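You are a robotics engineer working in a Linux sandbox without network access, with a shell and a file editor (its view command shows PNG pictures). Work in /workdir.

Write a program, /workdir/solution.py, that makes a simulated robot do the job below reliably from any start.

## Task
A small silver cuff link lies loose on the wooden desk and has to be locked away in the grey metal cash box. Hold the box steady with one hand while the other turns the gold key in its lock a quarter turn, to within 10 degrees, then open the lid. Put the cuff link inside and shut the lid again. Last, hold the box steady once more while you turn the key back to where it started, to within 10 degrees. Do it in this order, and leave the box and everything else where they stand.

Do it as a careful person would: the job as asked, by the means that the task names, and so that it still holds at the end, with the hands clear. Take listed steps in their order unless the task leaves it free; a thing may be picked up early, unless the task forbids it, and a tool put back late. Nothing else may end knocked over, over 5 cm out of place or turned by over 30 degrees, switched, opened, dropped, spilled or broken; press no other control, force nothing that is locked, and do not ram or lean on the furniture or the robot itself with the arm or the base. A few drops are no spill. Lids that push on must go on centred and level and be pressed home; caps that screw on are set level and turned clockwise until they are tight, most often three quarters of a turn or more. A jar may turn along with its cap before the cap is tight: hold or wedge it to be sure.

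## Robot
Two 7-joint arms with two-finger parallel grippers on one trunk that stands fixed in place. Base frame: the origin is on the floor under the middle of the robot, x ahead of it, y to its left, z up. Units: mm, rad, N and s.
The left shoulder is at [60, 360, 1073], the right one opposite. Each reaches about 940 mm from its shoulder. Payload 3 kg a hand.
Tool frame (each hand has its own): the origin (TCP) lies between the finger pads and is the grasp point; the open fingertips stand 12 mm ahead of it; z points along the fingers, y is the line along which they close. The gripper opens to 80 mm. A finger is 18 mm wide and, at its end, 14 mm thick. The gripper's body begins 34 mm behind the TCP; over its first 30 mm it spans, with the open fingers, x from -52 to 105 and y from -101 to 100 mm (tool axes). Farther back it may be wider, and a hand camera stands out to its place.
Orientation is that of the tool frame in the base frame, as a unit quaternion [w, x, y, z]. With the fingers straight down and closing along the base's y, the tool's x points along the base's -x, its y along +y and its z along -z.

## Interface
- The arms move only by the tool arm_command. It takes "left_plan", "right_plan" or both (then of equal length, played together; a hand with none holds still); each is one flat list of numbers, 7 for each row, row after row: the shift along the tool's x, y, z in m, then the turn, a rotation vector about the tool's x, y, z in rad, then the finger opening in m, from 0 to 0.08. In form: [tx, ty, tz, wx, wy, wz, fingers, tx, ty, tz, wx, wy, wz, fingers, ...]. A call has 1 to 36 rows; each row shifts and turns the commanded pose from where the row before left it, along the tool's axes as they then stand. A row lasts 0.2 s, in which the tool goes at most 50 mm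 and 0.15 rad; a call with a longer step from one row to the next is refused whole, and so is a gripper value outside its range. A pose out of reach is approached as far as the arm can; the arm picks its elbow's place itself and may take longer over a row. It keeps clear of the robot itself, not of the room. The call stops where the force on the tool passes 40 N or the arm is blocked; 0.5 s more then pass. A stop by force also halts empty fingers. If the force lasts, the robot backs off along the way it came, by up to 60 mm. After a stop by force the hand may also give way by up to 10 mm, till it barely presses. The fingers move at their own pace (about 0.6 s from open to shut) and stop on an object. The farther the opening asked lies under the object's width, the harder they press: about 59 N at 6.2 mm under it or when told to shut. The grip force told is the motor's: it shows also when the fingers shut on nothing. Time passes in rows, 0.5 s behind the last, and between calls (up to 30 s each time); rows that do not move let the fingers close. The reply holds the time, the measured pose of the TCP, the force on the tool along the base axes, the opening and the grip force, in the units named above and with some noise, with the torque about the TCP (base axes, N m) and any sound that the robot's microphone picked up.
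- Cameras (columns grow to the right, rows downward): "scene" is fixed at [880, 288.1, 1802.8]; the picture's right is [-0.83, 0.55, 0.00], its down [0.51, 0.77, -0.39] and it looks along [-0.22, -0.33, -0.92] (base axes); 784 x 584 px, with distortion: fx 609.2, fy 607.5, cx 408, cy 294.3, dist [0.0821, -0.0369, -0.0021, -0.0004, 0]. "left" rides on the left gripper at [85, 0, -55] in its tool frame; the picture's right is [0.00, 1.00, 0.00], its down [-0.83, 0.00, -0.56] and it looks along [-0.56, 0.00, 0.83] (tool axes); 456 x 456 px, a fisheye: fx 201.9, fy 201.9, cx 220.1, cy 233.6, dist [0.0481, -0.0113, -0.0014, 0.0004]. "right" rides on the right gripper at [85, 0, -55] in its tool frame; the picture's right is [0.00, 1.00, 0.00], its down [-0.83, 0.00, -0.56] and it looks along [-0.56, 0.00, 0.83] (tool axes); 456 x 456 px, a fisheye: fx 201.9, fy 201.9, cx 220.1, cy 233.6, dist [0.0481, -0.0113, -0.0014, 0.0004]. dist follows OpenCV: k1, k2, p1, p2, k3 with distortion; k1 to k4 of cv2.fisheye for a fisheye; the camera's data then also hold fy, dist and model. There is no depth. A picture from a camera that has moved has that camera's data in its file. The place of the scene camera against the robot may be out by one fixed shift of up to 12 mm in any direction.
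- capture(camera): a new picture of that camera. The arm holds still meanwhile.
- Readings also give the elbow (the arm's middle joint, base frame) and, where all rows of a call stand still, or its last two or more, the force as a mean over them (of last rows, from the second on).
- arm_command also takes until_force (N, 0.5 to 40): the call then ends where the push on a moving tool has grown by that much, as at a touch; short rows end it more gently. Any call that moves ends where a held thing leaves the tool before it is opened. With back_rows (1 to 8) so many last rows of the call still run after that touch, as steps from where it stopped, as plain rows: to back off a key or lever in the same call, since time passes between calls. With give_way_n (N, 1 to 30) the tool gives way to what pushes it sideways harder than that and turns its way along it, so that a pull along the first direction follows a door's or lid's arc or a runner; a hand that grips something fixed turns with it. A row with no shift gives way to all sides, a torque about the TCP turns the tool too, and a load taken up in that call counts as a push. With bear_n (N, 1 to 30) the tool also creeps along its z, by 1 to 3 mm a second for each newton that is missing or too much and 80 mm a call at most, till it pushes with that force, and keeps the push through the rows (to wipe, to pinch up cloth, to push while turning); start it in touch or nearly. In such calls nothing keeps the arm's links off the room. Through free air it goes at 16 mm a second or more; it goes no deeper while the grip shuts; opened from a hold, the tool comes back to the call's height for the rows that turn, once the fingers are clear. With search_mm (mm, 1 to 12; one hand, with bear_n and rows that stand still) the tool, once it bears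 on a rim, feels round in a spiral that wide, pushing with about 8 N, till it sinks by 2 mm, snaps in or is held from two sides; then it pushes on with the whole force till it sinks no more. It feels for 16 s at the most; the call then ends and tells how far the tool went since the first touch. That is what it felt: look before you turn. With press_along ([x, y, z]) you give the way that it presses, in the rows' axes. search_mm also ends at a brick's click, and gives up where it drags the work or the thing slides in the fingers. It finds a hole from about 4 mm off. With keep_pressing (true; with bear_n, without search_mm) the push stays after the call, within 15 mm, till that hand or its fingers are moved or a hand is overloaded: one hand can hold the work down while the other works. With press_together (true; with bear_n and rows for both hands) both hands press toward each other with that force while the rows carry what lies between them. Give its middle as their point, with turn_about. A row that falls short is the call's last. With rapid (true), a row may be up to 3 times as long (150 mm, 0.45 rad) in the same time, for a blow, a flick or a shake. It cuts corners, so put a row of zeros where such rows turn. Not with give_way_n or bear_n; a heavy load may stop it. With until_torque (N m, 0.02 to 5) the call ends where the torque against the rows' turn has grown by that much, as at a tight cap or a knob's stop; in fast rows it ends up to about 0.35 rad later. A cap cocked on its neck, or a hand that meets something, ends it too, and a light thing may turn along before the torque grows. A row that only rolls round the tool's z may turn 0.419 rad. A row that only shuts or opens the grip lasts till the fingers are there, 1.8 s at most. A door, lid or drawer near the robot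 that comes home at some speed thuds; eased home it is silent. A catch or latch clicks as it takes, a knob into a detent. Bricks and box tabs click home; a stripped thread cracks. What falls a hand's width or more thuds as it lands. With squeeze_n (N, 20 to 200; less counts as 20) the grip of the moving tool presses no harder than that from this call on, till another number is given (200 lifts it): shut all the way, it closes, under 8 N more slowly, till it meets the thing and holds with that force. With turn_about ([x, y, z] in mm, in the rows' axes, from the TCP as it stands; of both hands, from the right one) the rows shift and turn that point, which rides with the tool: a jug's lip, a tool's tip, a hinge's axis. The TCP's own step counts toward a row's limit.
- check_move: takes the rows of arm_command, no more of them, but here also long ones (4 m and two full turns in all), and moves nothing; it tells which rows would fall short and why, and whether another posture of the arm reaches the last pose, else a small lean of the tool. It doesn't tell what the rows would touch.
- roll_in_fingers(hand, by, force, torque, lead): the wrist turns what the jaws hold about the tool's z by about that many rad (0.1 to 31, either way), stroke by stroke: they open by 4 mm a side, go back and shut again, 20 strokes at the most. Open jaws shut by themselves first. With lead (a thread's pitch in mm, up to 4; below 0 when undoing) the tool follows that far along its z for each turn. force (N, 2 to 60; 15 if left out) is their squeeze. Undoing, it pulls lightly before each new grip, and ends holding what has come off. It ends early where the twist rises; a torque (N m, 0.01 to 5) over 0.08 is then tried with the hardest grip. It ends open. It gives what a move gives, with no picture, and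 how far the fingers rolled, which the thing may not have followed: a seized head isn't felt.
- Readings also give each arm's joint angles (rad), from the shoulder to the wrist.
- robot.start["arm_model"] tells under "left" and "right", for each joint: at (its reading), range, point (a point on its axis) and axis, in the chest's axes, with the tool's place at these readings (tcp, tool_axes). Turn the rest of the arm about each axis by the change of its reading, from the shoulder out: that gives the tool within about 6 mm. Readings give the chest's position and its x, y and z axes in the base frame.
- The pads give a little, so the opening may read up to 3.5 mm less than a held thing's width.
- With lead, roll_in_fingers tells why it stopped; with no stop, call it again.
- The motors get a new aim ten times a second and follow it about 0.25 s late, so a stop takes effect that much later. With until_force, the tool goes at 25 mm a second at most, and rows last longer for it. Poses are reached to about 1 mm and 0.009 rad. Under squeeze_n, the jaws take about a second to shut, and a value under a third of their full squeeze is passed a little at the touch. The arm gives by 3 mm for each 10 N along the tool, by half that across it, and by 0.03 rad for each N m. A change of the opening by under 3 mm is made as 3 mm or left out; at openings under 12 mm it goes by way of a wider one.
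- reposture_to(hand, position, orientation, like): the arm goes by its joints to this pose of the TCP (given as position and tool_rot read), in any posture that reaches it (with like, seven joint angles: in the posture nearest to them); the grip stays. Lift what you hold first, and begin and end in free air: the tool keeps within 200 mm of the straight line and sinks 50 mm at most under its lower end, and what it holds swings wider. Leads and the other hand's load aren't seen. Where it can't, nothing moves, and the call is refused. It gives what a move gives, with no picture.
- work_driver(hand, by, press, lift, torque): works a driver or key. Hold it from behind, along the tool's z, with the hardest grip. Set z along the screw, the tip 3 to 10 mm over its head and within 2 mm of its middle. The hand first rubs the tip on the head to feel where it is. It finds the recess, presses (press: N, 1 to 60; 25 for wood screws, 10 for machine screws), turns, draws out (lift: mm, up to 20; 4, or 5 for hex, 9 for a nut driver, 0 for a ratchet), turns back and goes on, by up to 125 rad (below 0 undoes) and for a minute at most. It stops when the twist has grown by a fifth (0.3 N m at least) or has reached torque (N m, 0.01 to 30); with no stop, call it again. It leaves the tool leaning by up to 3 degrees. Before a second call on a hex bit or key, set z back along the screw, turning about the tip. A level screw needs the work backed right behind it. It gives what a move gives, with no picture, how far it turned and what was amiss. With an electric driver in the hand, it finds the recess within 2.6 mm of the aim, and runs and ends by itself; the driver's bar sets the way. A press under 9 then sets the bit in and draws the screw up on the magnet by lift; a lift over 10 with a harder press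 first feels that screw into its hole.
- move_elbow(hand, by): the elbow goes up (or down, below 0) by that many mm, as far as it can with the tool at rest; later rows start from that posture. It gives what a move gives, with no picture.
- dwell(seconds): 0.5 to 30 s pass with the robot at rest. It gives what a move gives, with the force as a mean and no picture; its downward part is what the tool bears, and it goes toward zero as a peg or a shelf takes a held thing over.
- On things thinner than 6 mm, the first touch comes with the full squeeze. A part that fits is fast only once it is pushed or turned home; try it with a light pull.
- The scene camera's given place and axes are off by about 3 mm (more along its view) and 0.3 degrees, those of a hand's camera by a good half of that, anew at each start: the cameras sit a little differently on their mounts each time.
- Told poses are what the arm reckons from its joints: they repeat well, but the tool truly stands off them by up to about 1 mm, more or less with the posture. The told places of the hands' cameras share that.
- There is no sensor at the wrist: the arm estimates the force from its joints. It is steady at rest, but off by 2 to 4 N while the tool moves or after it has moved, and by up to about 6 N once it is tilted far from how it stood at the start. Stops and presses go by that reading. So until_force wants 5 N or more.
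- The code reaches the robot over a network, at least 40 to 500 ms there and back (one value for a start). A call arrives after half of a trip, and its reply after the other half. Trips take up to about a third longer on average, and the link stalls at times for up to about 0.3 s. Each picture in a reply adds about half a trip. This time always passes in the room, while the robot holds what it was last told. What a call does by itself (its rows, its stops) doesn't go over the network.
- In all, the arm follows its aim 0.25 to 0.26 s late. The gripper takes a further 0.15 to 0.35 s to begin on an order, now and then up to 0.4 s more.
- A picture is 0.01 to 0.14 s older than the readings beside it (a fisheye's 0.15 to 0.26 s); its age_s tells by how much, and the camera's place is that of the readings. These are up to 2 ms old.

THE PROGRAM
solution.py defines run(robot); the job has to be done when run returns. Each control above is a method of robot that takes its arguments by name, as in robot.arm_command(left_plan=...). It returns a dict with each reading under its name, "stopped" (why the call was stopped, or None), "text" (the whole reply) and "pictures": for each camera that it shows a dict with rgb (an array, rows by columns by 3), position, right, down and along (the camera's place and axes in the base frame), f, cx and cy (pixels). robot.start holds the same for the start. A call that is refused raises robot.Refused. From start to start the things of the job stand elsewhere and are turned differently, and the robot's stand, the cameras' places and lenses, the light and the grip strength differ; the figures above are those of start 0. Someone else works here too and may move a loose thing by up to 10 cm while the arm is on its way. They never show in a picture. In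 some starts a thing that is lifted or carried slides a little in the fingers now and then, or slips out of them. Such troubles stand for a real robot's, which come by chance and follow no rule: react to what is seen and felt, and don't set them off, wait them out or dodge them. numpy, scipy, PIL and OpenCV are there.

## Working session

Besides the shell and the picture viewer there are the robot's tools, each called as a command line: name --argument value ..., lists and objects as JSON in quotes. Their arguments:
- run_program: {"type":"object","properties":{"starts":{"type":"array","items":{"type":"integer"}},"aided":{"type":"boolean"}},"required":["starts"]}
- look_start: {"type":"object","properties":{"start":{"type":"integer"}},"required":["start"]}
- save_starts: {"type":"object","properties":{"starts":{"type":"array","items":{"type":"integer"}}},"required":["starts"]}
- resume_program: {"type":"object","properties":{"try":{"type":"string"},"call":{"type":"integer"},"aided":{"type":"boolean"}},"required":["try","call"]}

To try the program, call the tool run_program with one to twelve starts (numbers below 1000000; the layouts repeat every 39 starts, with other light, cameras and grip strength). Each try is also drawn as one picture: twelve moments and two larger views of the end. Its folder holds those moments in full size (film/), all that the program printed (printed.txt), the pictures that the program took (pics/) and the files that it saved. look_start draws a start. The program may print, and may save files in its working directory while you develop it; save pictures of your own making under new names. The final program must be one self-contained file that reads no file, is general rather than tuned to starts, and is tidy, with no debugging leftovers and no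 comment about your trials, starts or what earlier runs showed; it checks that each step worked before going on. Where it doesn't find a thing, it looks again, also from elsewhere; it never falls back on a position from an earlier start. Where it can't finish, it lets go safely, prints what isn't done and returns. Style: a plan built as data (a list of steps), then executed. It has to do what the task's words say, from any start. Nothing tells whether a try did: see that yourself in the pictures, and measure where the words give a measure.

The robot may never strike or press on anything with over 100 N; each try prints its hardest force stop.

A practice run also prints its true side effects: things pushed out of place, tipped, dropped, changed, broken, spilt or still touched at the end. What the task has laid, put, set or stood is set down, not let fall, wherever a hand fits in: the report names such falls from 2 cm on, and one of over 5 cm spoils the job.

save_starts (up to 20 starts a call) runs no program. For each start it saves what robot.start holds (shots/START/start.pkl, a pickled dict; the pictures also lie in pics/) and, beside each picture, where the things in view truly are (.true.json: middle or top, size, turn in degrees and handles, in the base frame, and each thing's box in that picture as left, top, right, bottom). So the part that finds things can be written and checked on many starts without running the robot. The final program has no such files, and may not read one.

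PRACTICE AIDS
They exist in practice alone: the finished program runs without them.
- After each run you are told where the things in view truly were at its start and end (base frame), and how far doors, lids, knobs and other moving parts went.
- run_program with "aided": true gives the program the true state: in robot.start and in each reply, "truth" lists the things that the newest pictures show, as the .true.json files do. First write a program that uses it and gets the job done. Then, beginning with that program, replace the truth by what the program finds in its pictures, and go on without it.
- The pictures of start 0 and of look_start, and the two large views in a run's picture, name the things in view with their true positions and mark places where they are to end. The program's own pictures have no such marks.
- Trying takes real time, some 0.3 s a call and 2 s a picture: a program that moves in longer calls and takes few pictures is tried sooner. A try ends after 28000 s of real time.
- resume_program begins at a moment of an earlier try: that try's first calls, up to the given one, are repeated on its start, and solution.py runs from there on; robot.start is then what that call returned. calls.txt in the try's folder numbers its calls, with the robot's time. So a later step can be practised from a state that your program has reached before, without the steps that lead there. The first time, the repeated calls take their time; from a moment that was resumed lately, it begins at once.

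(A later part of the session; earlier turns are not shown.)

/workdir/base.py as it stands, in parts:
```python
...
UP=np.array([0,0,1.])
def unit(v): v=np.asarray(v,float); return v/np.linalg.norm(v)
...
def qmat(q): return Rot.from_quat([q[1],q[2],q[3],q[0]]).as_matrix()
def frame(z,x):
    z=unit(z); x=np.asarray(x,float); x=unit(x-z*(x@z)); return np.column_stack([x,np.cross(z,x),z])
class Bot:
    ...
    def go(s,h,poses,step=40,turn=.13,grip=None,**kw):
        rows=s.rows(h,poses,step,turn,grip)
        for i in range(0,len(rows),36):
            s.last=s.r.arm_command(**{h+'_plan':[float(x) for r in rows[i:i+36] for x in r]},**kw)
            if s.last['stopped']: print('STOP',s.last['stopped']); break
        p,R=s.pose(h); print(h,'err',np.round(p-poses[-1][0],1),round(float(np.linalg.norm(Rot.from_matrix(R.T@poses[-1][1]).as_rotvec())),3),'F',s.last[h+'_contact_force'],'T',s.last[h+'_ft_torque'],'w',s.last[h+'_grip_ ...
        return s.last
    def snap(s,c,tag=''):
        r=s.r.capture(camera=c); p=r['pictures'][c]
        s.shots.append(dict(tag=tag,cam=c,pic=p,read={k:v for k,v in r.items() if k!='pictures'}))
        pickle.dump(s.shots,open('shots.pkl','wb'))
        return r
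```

run_program --starts '[4]' --aided true

```text
start 4: the program ran to its end; ended at 21 s after 21 calls; force stops 3, the hardest at 100 N; side effects: none; picture: runs/003_start4/film.png
truly, at the start (base frame, mm): cash box middle [707.0, 129.0, 787.0], turned -81.0 degrees; cash box key middle [611.0, 114.0, 793.0], turned to 0.0 degrees (shut 0.0, open 90.0); cash box lid middle [705.0, 129.0, 837.0], turned to -0.0 degrees (shut 0.0, open 105.0); cuff link middle [625.0, 313.0, 768.0], turned -122.0 degrees; hole punch lever middle [685.0, -280.0, 818.0], turned to -0.0 degrees (shut 0.0, open 16.0); hole punch middle [695.0, -280.0, 779.0], turned -90.0 degrees
truly, at the end (base frame, mm): cash box middle [708.0, 129.0, 787.0], turned -81.0 degrees; cash box key middle [612.0, 114.0, 794.0], turned to 0.0 degrees (shut 0.0, open 90.0); cash box lid middle [706.0, 129.0, 837.0], turned to -0.0 degrees (shut 0.0, open 105.0); cuff link middle [625.0, 313.0, 768.0], turned -122.0 degrees; invoice card middle [760.0, 345.0, 760.0], turned -86.0 degrees; gift receipt card middle [760.0, 200.0, 760.0], turned -93.0 degrees; sale ticket card middle [760.0, 490.0, 760.0], turned -91.0 degrees; donated stamp middle [920.0, 320.0, 800.0], turned -90.0 degrees; paid stamp middle [920.0, 405.0, 800.0], turned -90.0 degrees; ink pad middle [920.0, 220.0, 767.0], turned -90.0 degrees; sold stamp middle [920.0, 490.0, 800.0], turned -90.0 degrees; hole punch lever middle [685.0, -280.0, 818.0], turned to -0.0 degrees (shut 0.0, open 16.0); adding machine middle [830.0, 680.0, 800.0], turned -90.0 degrees; hole punch middle [695.0, -280.0, 779.0], turned -90.0 degrees
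truly, parts that move: cash box key turns from 0 (shut) to 90 (open) degrees: 0 at the start, 0 to 0 on the way, 0 at the end; cash box lid turns from 0 (shut) to 105 (open) degrees: -0 at the start, -0 to -0 on the way, -0 at the end; hole punch lever turns from 0 (shut) to 16 (open) degrees: -0 at the start, -0 to -0 on the way, -0 at the end; top drawer slides from 0 (shut) to 315 (open) mm: 0 at the start, 0 to 0 on the way, 0 at the end; adding machine plus key slides from 0 (shut) to 4 (open) mm: -0 at the start, -0 to -0 on the way, -0 at the end; adding machine minus key slides from 0 (shut) to 4 (open) mm: -0 at the start, -0 to -0 on the way, -0 at the end; adding machine times key slides from 0 (shut) to 4 (open) mm: -0 at the start, -0 to -0 on the way, -0 at the end; adding machine clear key slides from 0 (shut) to 4 (open) mm: -0 at the start, -0 to -0 on the way, -0 at the end
, -0.04, 0.09]
right_grip_width: 80.0
right_grip_force: 0.2
right_joint angles: [0.403, -0.016, 0.122, 1.913, 0.002, 1.243, 0.524]
right_elbow: [127.1, -321.0, 1389.9]
left joints allow a turn about the tool's z of: [4.363, -1.396]
chest position: [-0.2, 0.3, 1073.3]
chest axes: [[1.0, -0.0001, 0.0001], [0.0001, 1.0, -0.0002], [-0.0001, 0.0002, 1.0]] dict_keys(['stopped', 'text', 't', 'left_position', 'left_tool_rot', 'left_contact_force', 'left_ft_torque', 'left_grip_width', 'left_grip_force', 'left_joint angles', 'left_elbow', 'right_position', 'right_tool_rot', 'right_contact_force', 'right_ft_torque', 'right_grip_width', 'right_grip_force', 'right_joint angles', 'right_elbow', "left joints allow a turn about the tool's z of", 'chest position', 'chest axes', 'truth', 'pictures']) dict_keys([])
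left err [0.4 0.2 0.5] 0.009 F [0.1, 1.1, -0.7] T [-0.11, 0.16, -0.04] w 80.0 q [0.197, 0.37, 0.258, 2.145, -0.152, 0.644, 0.714]
left err [0.5 0.3 0. ] 0.004 F [-0.7, 0.5, -0.6] T [-0.16, -0.14, 0.03] w 80.0 q [0.794, 0.473, -0.394, 2.264, -1.061, 0.112, 1.676]
left err [-0.7 -0.9  0.3] 0.003 F [-0.8, -1.0, 1.0] T [0.07, -0.12, -0.04] w 80.0 q [0.077, 0.38, 0.225, 2.367, -0.648, 0.276, 0.26]
STOP stopped in row 3 (left hand): the force on the tool passed its limit at 51 N (the readings are from after the stop); the commanded pose is now the measured one
left err [1.  1.5 7. ] 0.067 F [0.4, 0.9, -0.7] T [-0.12, 0.08, -0.05] w 80.0 q [-0.101, 0.466, 0.419, 2.253, -0.354, 0.52, -0.019]
left err [ 0.5 -0.4 -0.1] 0.009 F [1.9, 1.2, -0.9] T [-0.13, 0.17, -0.03] w 80.0 q [-0.195, 0.48, 0.585, 2.059, -0.4, 0.719, -0.77]
left err [0.5 1.  0. ] 0.011 F [-1.4, -0.8, 0.2] T [0.1, -0.17, 0.09] w 80.0 q [-0.349, 0.51, 0.557, 1.866, -0.333, 0.864, -1.042]
left err [-0.6  0.7  0. ] 0.003 F [-0.2, 1.6, -0.1] T [-0.14, 0.14, 0.05] w 80.0 q [-0.421, 0.604, 0.489, 1.953, -0.435, 0.686, -1.077]
STOP stopped in row 17 (left hand): the force on the tool passed its limit at 100 N (the readings are from after the stop); the commanded pose is now the measured one
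left err [ 0.3 -0.1 10.2] 0.005 F [0.8, -0.1, -0.4] T [-0.01, 0.07, 0.02] w 80.0 q [-0.225, 0.517, 0.29, 2.142, -0.283, 0.517, 0.276]
STOP stopped in row 5 (left hand): the force on the tool passed its limit at 40 N (the readings are from after the stop); the commanded pose is now the measured one
left err [ 3.5 -0.5 16.8] 0.414 F [1.1, 1.7, 1.1] T [-0.02, 0.04, 0.21] w 80.0 q [-0.305, 0.548, 0.368, 2.117, -0.332, 0.541, -0.072]
```

```bash
cd /workdir; ls runs/003_start4 runs/003_start4/*/; head -40 runs/003_start4/printed.txt | cut -c1-300 | tail -38; cat runs/003_start4/calls.txt | cut -c1-200| head -5; python3 -c "
import pickle,cv2,numpy as np
S=pickle.load(open('runs/003_start4/shots.pkl','rb'))
ims=[cv2.resize(s['pic']['rgb'][:,:,::-1],(684,684),interpolation=cv2.INTER_CUBIC) for s in S[:10]]
cv2.imwrite('v/a.jpg',np.vstack([np.hstack(ims[0:2]),np.hstack(ims[2:4])]))
cv2.imwrite('v/b.jpg',np.vstack([np.hstack(ims[4:6]),np.hstack(ims[7:9])]))
"
```

```text
runs/003_start4:
calls.txt
film
film.png
pics
printed.txt
shots.pkl
solution.py

runs/003_start4/film/:
00_0s.png
01_0s.png
02_6s.png
03_6s.png
04_12s.png
05_12s.png
06_19s.png
07_19s.png
08_21s.png
09_21s.png
10_21s.png
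11_21s.png

runs/003_start4/pics/:
000_left.json
000_left.png
000_right.json
000_right.png
000_scene.json
000_scene.png
002_left.json
002_left.png
004_left.json
004_left.png
007_left.json
007_left.png
009_left.json
009_left.png
011_left.json
011_left.png
014_left.json
014_left.png
016_left.json
016_left.png
018_left.json
018_left.png
021_left.json
021_left.png
023_left.json
023_left.png
024_scene.json
024_scene.png
[{'name': 'cash box', 'centre': [707.0, 129.0, 787.0], 'size': [250.0, 168.0, 53.0], 'yaw': -81.0, 'tilt': 1, 'foot_top_z': [760.0, 815.0]}, {'name': 'cash box key', 'centre': [611.0, 114.0, 793.0], 'handles': [[609.0, 113.0, 793.0]], 'moves': 'turns', 'axis': [0.99, 0.16, 0.01], 'pivot': [627.0, 11
left err [-0.6 -0.  -0.4] 0.004 F [0.2, -1.0, 0.0] T [0.28, -0.08, -0.05] w 80.0 q [0.176, 0.115, 0.309, 2.145, -0.044, 0.888, 0.675]
t: 2.2
left_position: [551.2, 104.4, 992.0]
left_tool_rot: [-0.001, -0.082, 0.997, 0.0]
left_contact_force: [0.2, -1.0, 0.0]
left_ft_torque: [0.28, -0.08, -0.05]
left_grip_width: 80.0
left_grip_force: 0.0
left_joint angles: [0.176, 0.115, 0.309, 2.145, -0.044, 0.888, 0.675]
left_elbow: [168.0, 315.0, 1377.9]
right_position: [540.5, -80.7, 1137.9]
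right_tool_rot: [0.0, 0.0, 1.0, 0.0]
right_contact_force: [-1.5, 0.0, 0.3]
right_ft_torque: [0.06, -0.04, 0.09]
right_grip_width: 80.0
right_grip_force: 0.2
right_joint angles: [0.403, -0.016, 0.122, 1.913, 0.002, 1.243, 0.524]
right_elbow: [127.1, -321.0, 1389.9]
left joints allow a turn about the tool's z of: [4.363, -1.396]
chest position: [-0.2, 0.3, 1073.3]
chest axes: [[1.0, -0.0001, 0.0001], [0.0001, 1.0, -0.0002], [-0.0001, 0.0002, 1.0]] dict_keys(['stopped', 'text', 't', 'left_position', 'left_tool_rot', 'left_contact_force', 'left_ft_torque', 'left_grip_width', 'left_grip_force', 'left_joint angles', 'left_elbow', 'right_position', 'right_tool_rot
left err [0.4 0.2 0.5] 0.009 F [0.1, 1.1, -0.7] T [-0.11, 0.16, -0.04] w 80.0 q [0.197, 0.37, 0.258, 2.145, -0.152, 0.644, 0.714]
left err [0.5 0.3 0. ] 0.004 F [-0.7, 0.5, -0.6] T [-0.16, -0.14, 0.03] w 80.0 q [0.794, 0.473, -0.394, 2.264, -1.061, 0.112, 1.676]
left err [-0.7 -0.9  0.3] 0.003 F [-0.8, -1.0, 1.0] T [0.07, -0.12, -0.04] w 80.0 q [0.077, 0.38, 0.225, 2.367, -0.648, 0.276, 0.26]
STOP stopped in row 3 (left hand): the force on the tool passed its limit at 51 N (the readings are from after the stop); the commanded pose is now the measured one
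left err [1.  1.5 7. ] 0.067 F [0.4, 0.9, -0.7] T [-0.12, 0.08, -0.05] w 80.0 q [-0.101, 0.466, 0.419, 2.253, -0.354, 0.52, -0.019]
left err [ 0.5 -0.4 -0.1] 0.009 F [1.9, 1.2, -0.9] T [-0.13, 0.17, -0.03] w 80.0 q [-0.195, 0.48, 0.585, 2.059, -0.4, 0.719, -0.77]
left err [0.5 1.  0. ] 0.011 F [-1.4, -0.8, 0.2] T [0.1, -0.17, 0.09] w 80.0 q [-0.349, 0.51, 0.557, 1.866, -0.333, 0.864, -1.042]
left err [-0.6  0.7  0. ] 0.003 F [-0.2, 1.6, -0.1] T [-0.14, 0.14, 0.05] w 80.0 q [-0.421, 0.604, 0.489, 1.953, -0.435, 0.686, -1.077]
STOP stopped in row 17 (left hand): the force on the tool passed its limit at 100 N (the readings are from after the stop); the commanded pose is now the measured one
left err [ 0.3 -0.1 10.2] 0.005 F [0.8, -0.1, -0.4] T [-0.01, 0.07, 0.02] w 80.0 q [-0.225, 0.517, 0.29, 2.142, -0.283, 0.517, 0.276]
STOP stopped in row 5 (left hand): the force on the tool passed its limit at 40 N (the readings are from after the stop); the commanded pose is now the measured one
left err [ 3.5 -0.5 16.8] 0.414 F [1.1, 1.7, 1.1] T [-0.02, 0.04, 0.21] w 80.0 q [-0.305, 0.548, 0.368, 2.117, -0.332, 0.541, -0.072]
1 2.2 s arm_command
2 2.3 s capture
3 3.9 s arm_command
4 4.0 s capture
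5 5.6 s arm_command
```

View /workdir/v/a.jpg

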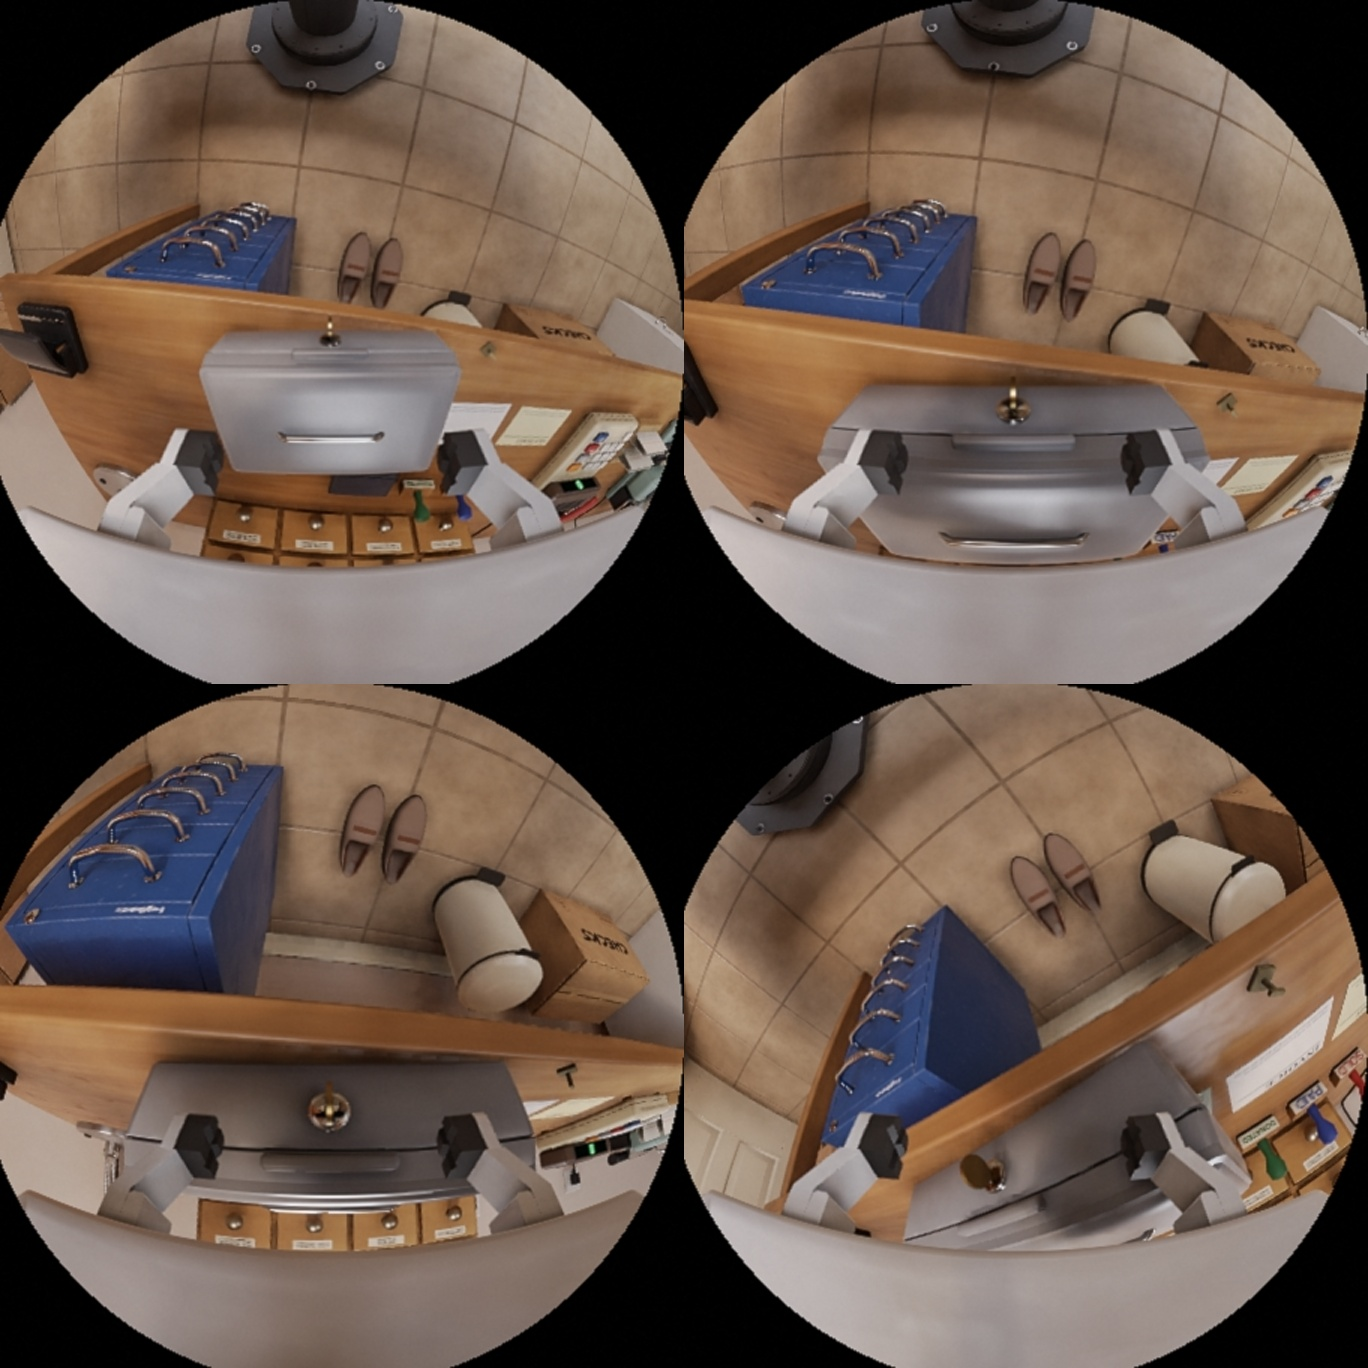

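View /workdir/v/b.jpg

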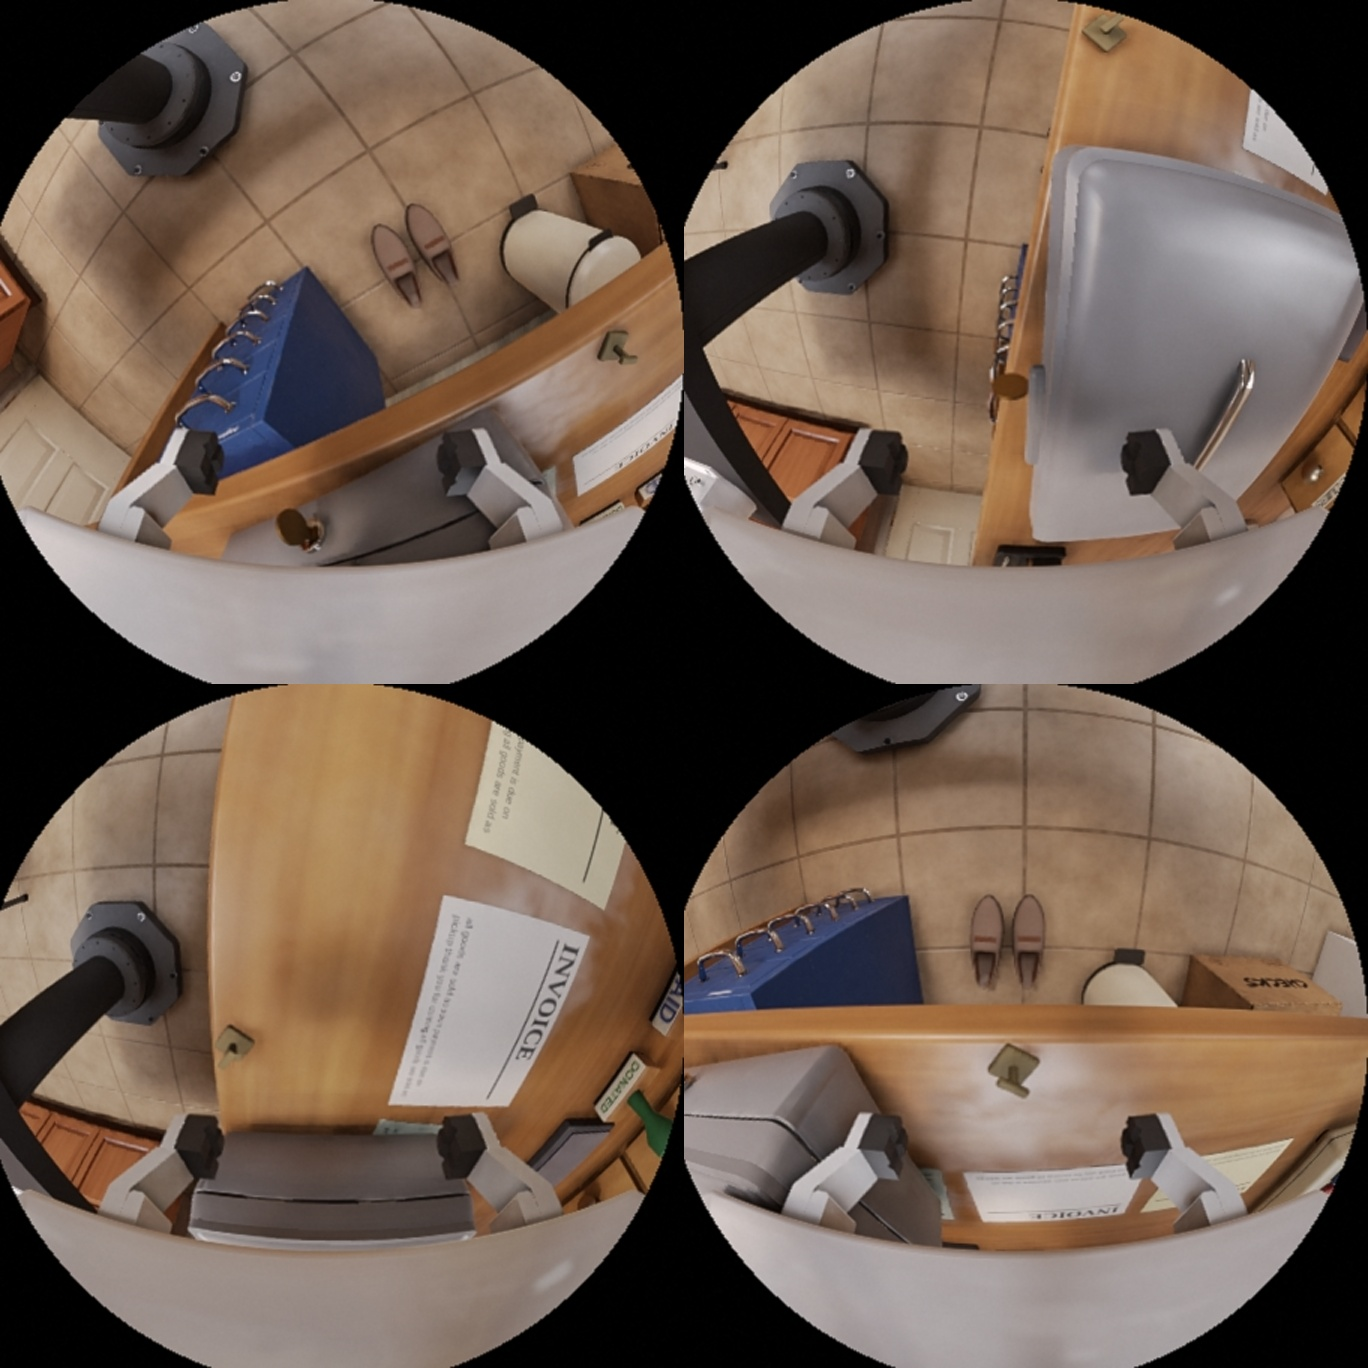

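View /workdir/runs/003_start4/film.png

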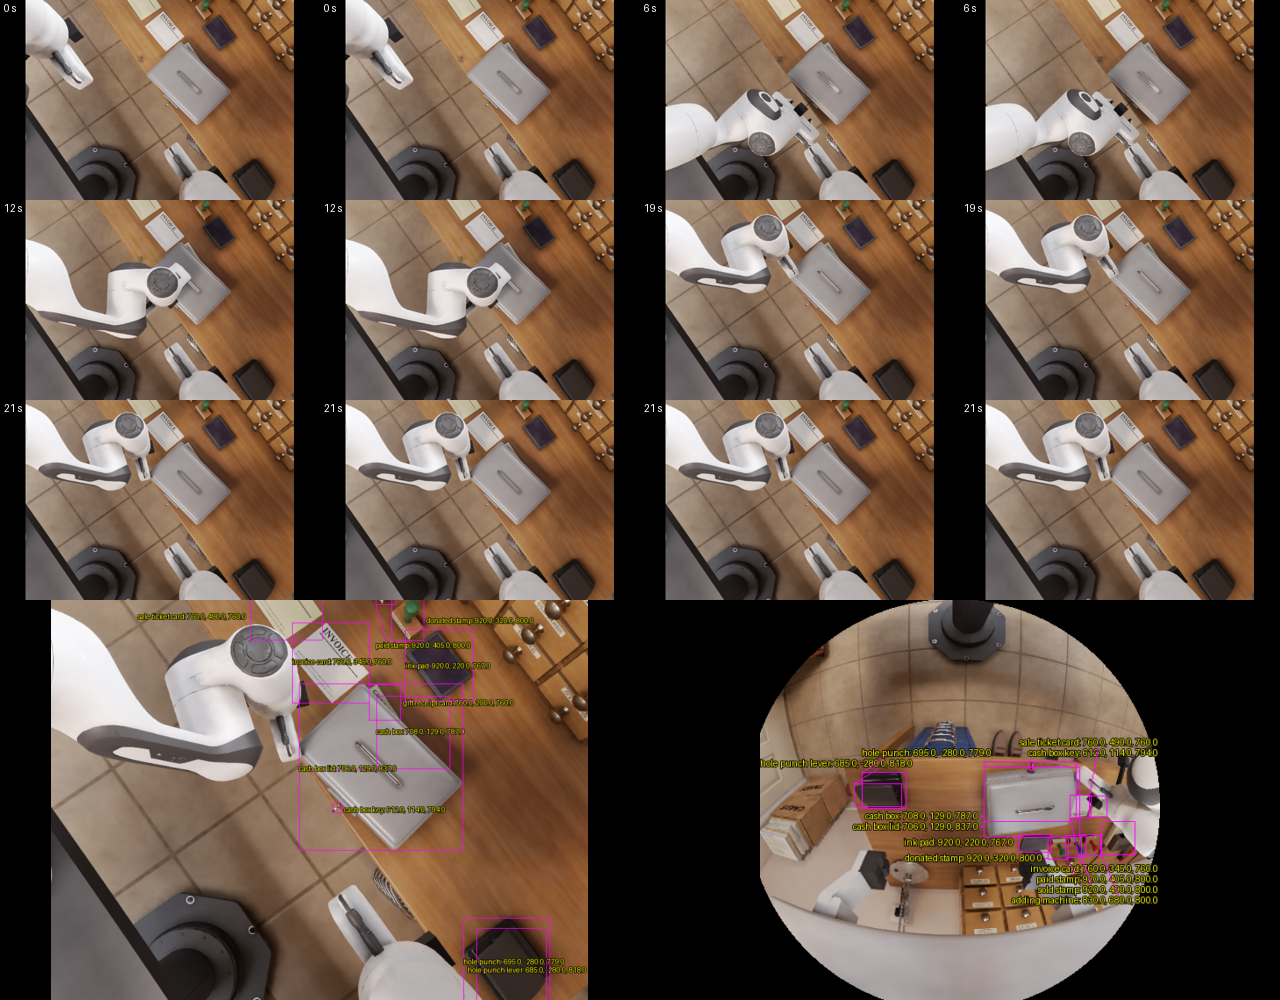

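```bash
cd /workdir; cat > cam.py <<'E'
import numpy as np, cv2
def project(pic,P):
    P=np.asarray(P,float); d=P-pic['position']
    x=d@pic['right']; y=d@pic['down']; z=d@pic['along']; k=pic['dist']
    if pic['model']=='fisheye':
        r=np.hypot(x,y)+1e-9; t=np.arctan2(r,z); t2=t*t
        g=t*(1+t2*(k[0]+t2*(k[1]+t2*(k[2]+t2*k[3]))))/r; u=x*g; v=y*g
    else:
        x=x/z;y=y/z;r2=x*x+y*y;g=1+r2*(k[0]+r2*(k[1]+r2*k[4]))
        u=x*g+2*k[2]*x*y+k[3]*(r2+2*x*x); v=y*g+k[2]*(r2+2*y*y)+2*k[3]*x*y
    return np.stack([pic['cx']+pic['f']*u,pic['cy']+pic['fy']*v],-1)
def ray(pic,uv):
    uv=np.asarray(uv,float).reshape(-1,1,2); K=np.array([[pic['f'],0,pic['cx']],[0,pic['fy'],pic['cy']],[0,0,1]])
    if pic['model']=='fisheye': n=cv2.fisheye.undistortPoints(uv,K,np.array(pic['dist'],float))
    else: n=cv2.undistortPoints(uv,K,np.array(pic['dist'],float))
    n=n.reshape(-1,2); d=n[:,:1]*pic['right']+n[:,1:]*pic['down']+pic['along']
    return d/np.linalg.norm(d,axis=1,keepdims=True)
def rectify(pic,o,ex,ey,xr,yr,s):
    X,Y=np.meshgrid(np.arange(xr[0],xr[1],1/s),np.arange(yr[1],yr[0],-1/s))
    uv=project(pic,o+X[...,None]*ex+Y[...,None]*ey).astype(np.float32)
    return cv2.remap(pic['rgb'],uv[...,0],uv[...,1],cv2.INTER_CUBIC)
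def grid(im,xr,yr,s,step=10):
    im=np.ascontiguousarray(im[:,:,::-1])
    for x in range(int(np.ceil(xr[0]/step))*step,int(xr[1]),step):
        u=int((x-xr[0])*s); cv2.line(im,(u,0),(u,8),(0,255,255),1); cv2.putText(im,str(x),(u-8,20),0,.35,(0,255,255),1)
        for y in range(int(np.ceil(yr[0]/step))*step,int(yr[1]),step): cv2.circle(im,(u,int((yr[1]-y)*s)),1,(0,255,255),-1)
    for y in range(int(np.ceil(yr[0]/step))*step,int(yr[1]),step):
        v=int((yr[1]-y)*s); cv2.putText(im,str(y),(0,v+4),0,.35,(0,255,255),1)
    return im
E
cat > m1.py <<'E'
import pickle,cv2,numpy as np
from cam import *
S=pickle.load(open('runs/003_start4/shots.pkl','rb'))
c=np.array([707,129,760.]);a=np.radians(-171);f=np.array([np.cos(a),np.sin(a),0]);up=np.array([0,0,1.]);s=np.cross(up,f)
ims=[]
for i in (3,4,5):
    p=S[i]['pic']; d=p['position']-c; print(i,d@f,d@s,d[2])
    ims.append(grid(rectify(p,c,f,up,(65,125),(10,80),7),(65,125),(10,80),7))
A=np.hstack(ims)
ims=[]
for i,off in ((2,84),(1,84)):
    p=S[i]['pic']; d=p['position']-c; print(i,d@f,d@s,d[2])
    ims.append(grid(rectify(p,c+f*off,s,up,(-45,45),(10,85),7),(-45,45),(10,85),7))
B=np.hstack(ims)
ims=[]
for i in (0,1):
    p=S[i]['pic']; d=p['position']-c; print(i,d@f,d@s,d[2])
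    ims.append(grid(rectify(p,c,s,up,(-70,70),(60,110),4.5),(-70,70),(60,110),4.5))
cv2.imwrite('v/a.jpg',np.vstack([A,B,np.hstack(ims)]))
E
python3 m1.py
```

```text
3 211.78682124978948 -130.53789620225123 105.10000000000002
4 199.0339873832457 -131.1504550747957 107.20000000000005
5 95.97116311966069 -115.13064687327812 168.5
2 241.33119283688947 -0.2556636932734028 73.70000000000005
1 221.00352665937325 -1.3896777035318977 168.39999999999998
0 241.80448540564765 0.1756066910080707 287.4000000000001
1 221.00352665937325 -1.3896777035318977 168.39999999999998
```

View /workdir/v/a.jpg

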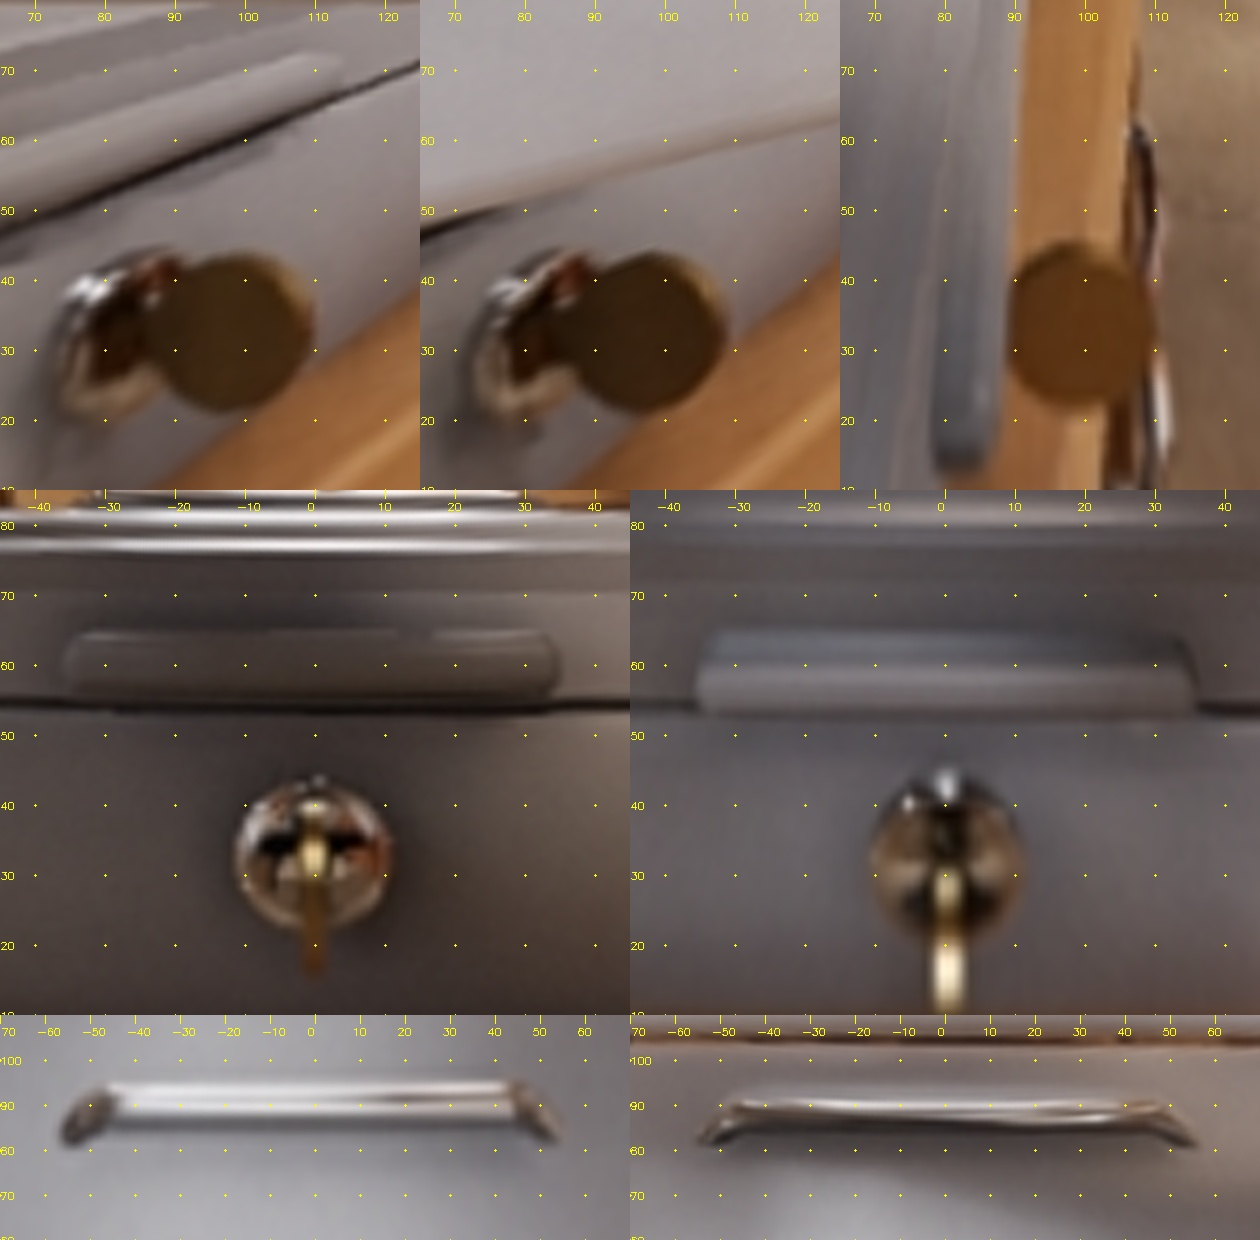

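```bash
cd /workdir; cat base.py > solution.py; cat >> solution.py <<'E'
def camframe(pos,target,upish):
    al=unit(np.array(target,float)-pos); dn=-np.array(upish,float); dn=unit(dn-al*(dn@al)); rt=np.cross(dn,al)
    C=np.array([[0,1,0],[-.827,0,-.562],[-.562,0,.827]])
    R=np.column_stack([rt,dn,al])@C
    return pos-R@np.array([85,0,-55.]),R
def run(robot):
    b=Bot(robot)
    P=np.array([480,-40,1050.])
    b.go('right',[(P,frame(-UP,[-1,0,0]))])
    b.go('left',[camframe(P+[0,330,60],P+[0,0,60],-UP)])
    b.snap('left','side')
    b.go('right',[(P,frame(-UP,[-1,-1,0])),(P,frame(-UP,[0,-1,0]))],grip=0)
    b.snap('left','back')
    b.go('right',[(P,frame(-UP,[-1,0,0])),(P,frame(-UP,[0,1,0]))],grip=80)
    b.snap('left','front')
    b.go('right',[(P,frame(-UP,[-1,0,0]))],grip=0)
    b.go('left',[camframe(P+[0,230,0],P+[0,0,0],-UP)])
    b.snap('left','side2')
    b.go('right',[(P,frame(-UP,[-1,-1,0])),(P,frame(-UP,[0,-1,0]))],grip=0)
    b.go('left',[camframe(P+[0,150,0],P+[0,0,0],-UP)])
    b.snap('left','back2')
E
```

```text
(no output)
```

run_program --starts '[2]'

```text
start 2: the program ran to its end; ended at 26 s after 13 calls; force stops 0; side effects: none; picture: runs/004_start2/film.png
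truly, at the start (base frame, mm): cash box middle [848.0, -31.0, 786.0], turned -88.0 degrees; cash box key middle [750.0, -34.0, 793.0], turned to 0.0 degrees (shut 0.0, open 90.0); cash box lid middle [846.0, -31.0, 836.0], turned to -0.0 degrees (shut 0.0, open 105.0); cuff link middle [635.0, 232.0, 768.0], turned 163.0 degrees; hole punch lever middle [685.0, -280.0, 818.0], turned to -0.0 degrees (shut 0.0, open 16.0); hole punch middle [695.0, -280.0, 779.0], turned -90.0 degrees
truly, at the end (base frame, mm): cash box middle [848.0, -31.0, 786.0], turned -88.0 degrees; cash box key middle [750.0, -34.0, 793.0], turned to 0.0 degrees (shut 0.0, open 90.0); cash box lid middle [846.0, -31.0, 836.0], turned to -0.0 degrees (shut 0.0, open 105.0); cuff link middle [635.0, 232.0, 768.0], turned 163.0 degrees; hole punch lever middle [685.0, -280.0, 818.0], turned to -0.0 degrees (shut 0.0, open 16.0); hole punch middle [695.0, -280.0, 779.0], turned -90.0 degrees
truly, parts that move: cash box key turns from 0 (shut) to 90 (open) degrees: 0 at the start, 0 to 0 on the way, 0 at the end; cash box lid turns from 0 (shut) to 105 (open) degrees: -0 at the start, -0 to -0 on the way, -0 at the end; hole punch lever turns from 0 (shut) to 16 (open) degrees: -0 at the start, -0 to -0 on the way, -0 at the end
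right err [-0.5  0.  -0.5] 0.005 F [-3.0, -2.0, -1.5] T [0.26, -0.41, 0.15] w 80.0 q [0.274, -0.037, 0.375, 2.168, 0.014, 1.012, 0.641]
left err [-0.2  0.2  0.2] 0.005 F [-2.1, 0.7, 1.1] T [0.06, -0.25, 0.04] w 80.0 q [0.66, -0.459, -0.545, 2.454, 0.85, 1.093, -1.845]
right err [ 0.5  0.4 -0.2] 0.005 F [-2.9, -1.1, 1.0] T [0.01, -0.35, 0.25] w 0.0 q [0.304, -0.037, 0.342, 2.168, 0.021, 1.007, -0.934]
right err [ 0.7 -0.2 -0.4] 0.004 F [-1.8, -1.2, 0.1] T [0.0, -0.06, 0.08] w 80.0 q [-0.768, -0.199, 1.372, 2.164, 0.23, 1.026, 2.051]
right err [-0.3  0.2 -0.6] 0.004 F [-2.2, -0.3, 0.4] T [0.04, -0.24, 0.15] w 0.0 q [-0.541, -0.089, 1.175, 2.166, 0.093, 1.014, 0.581]
left err [ 0.2  0.2 -0.6] 0.005 F [-2.5, 0.6, 0.3] T [-0.12, -0.4, 0.27] w 80.0 q [0.81, -0.284, -0.454, 2.475, 1.115, 0.883, -1.955]
right err [0.2 0.1 0.1] 0.007 F [-2.1, -1.1, -0.3] T [0.23, -0.18, 0.03] w 0.0 q [-0.37, -0.065, 1.007, 2.166, 0.072, 1.014, -0.977]
left err [-0.9  0.3  0.8] 0.009 F [-0.9, 1.0, -0.2] T [-0.25, -0.32, 0.17] w 80.0 q [0.892, -0.171, -0.361, 2.377, 1.236, 0.801, -1.925]
```

```bash
cd /workdir; cat > m2.py <<'E'
import pickle,cv2,numpy as np
from cam import *; from base import *
S=pickle.load(open('runs/004_start2/shots.pkl','rb'))
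ims=[]
for i,ax in ((3,0),(1,1)):
    p=S[i]['pic']; r=S[i]['read']; P=np.array(r['right_position']);R=qmat(r['right_tool_rot'])
    print(R.T@(p['position']-P))
    ims.append(grid(rectify(p,P,R[:,ax],-R[:,2],(-130,130),(-30,290),2.5),(-130,130),(-30,290),2.5,20))
A=np.hstack(ims); ims=[]
for i,ax in ((3,0),(4,1)):
    p=S[i]['pic']; r=S[i]['read']; P=np.array(r['right_position']);R=qmat(r['right_tool_rot'])
    ims.append(grid(rectify(p,P,R[:,ax],-R[:,2],(-65,65),(-20,70),5),(-65,65),(-20,70),5,10))
cv2.imwrite('v/a.jpg',np.vstack([A,np.hstack(ims)]))
E
python3 m2.py
```

```text
Traceback (most recent call last):
  File "/workdir/m2.py", line 6, in <module>
    p=S[i]['pic']; r=S[i]['read']; P=np.array(r['right_position']);R=qmat(r['right_tool_rot'])
                                              ~^^^^^^^^^^^^^^^^^^
KeyError: 'right_position'
```

View /workdir/v/a.jpg

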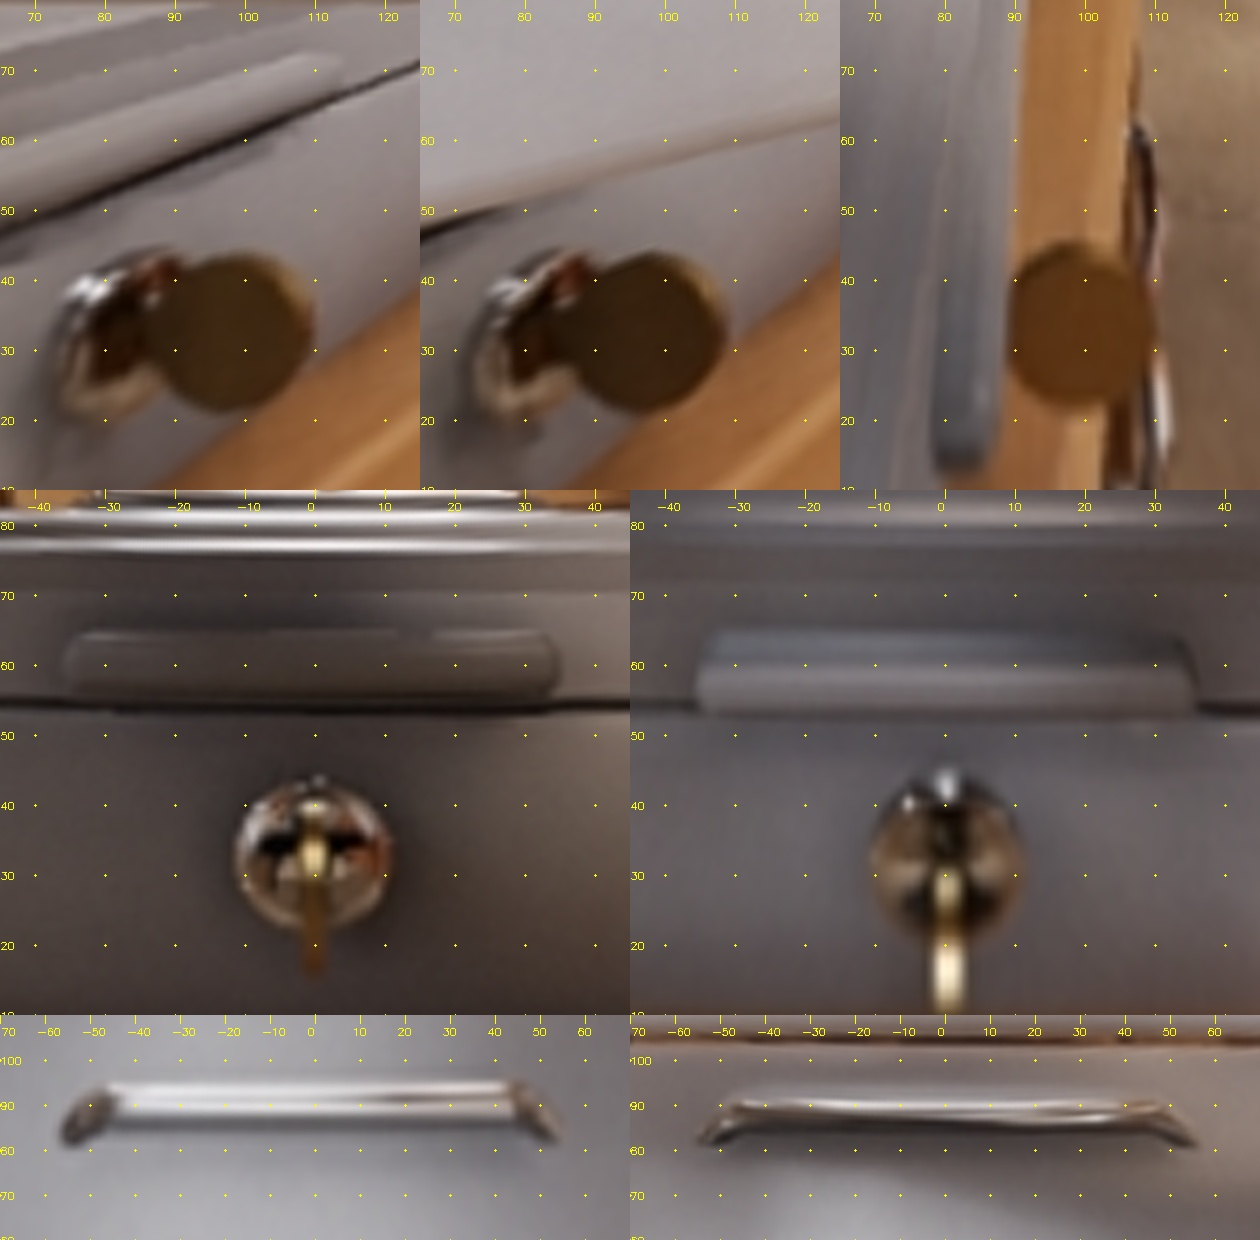

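```bash
cd /workdir; sed -i "s/read={k:v for k,v in r.items() if k!='pictures'}/truth=r.get('truth'),read={k:v for k,v in s.last.items() if k!='pictures'}/" base.py; cat > m2.py <<'E'
import pickle,cv2,numpy as np
from cam import *; from base import *
S=pickle.load(open('runs/004_start2/shots.pkl','rb'))
print(S[0]['read'])
ims=[]
P=np.array([480,-40,1050.]); Rs={3:frame(-UP,[-1,0,0]),1:frame(-UP,[0,-1,0]),4:frame(-UP,[0,-1,0])}
for i,ax in ((3,0),(1,1)):
    p=S[i]['pic']; R=Rs[i]
    print(R.T@(p['position']-P))
    ims.append(grid(rectify(p,P,R[:,ax],-R[:,2],(-130,130),(-30,290),2.5),(-130,130),(-30,290),2.5,20))
A=np.hstack(ims); ims=[]
for i,ax in ((3,0),(4,1)):
    p=S[i]['pic']; R=Rs[i]
    ims.append(grid(rectify(p,P,R[:,ax],-R[:,2],(-65,65),(-20,70),5),(-65,65),(-20,70),5,10))
cv2.imwrite('v/a.jpg',np.vstack([A,np.hstack(ims)]))
E
python3 m2.py
```

```text
{'stopped': None, 'text': 'taken', 'taken': ''}
[5.00e-01 2.29e+02 1.00e-01]
[-3.291e+02  2.000e-01 -6.020e+01]
```

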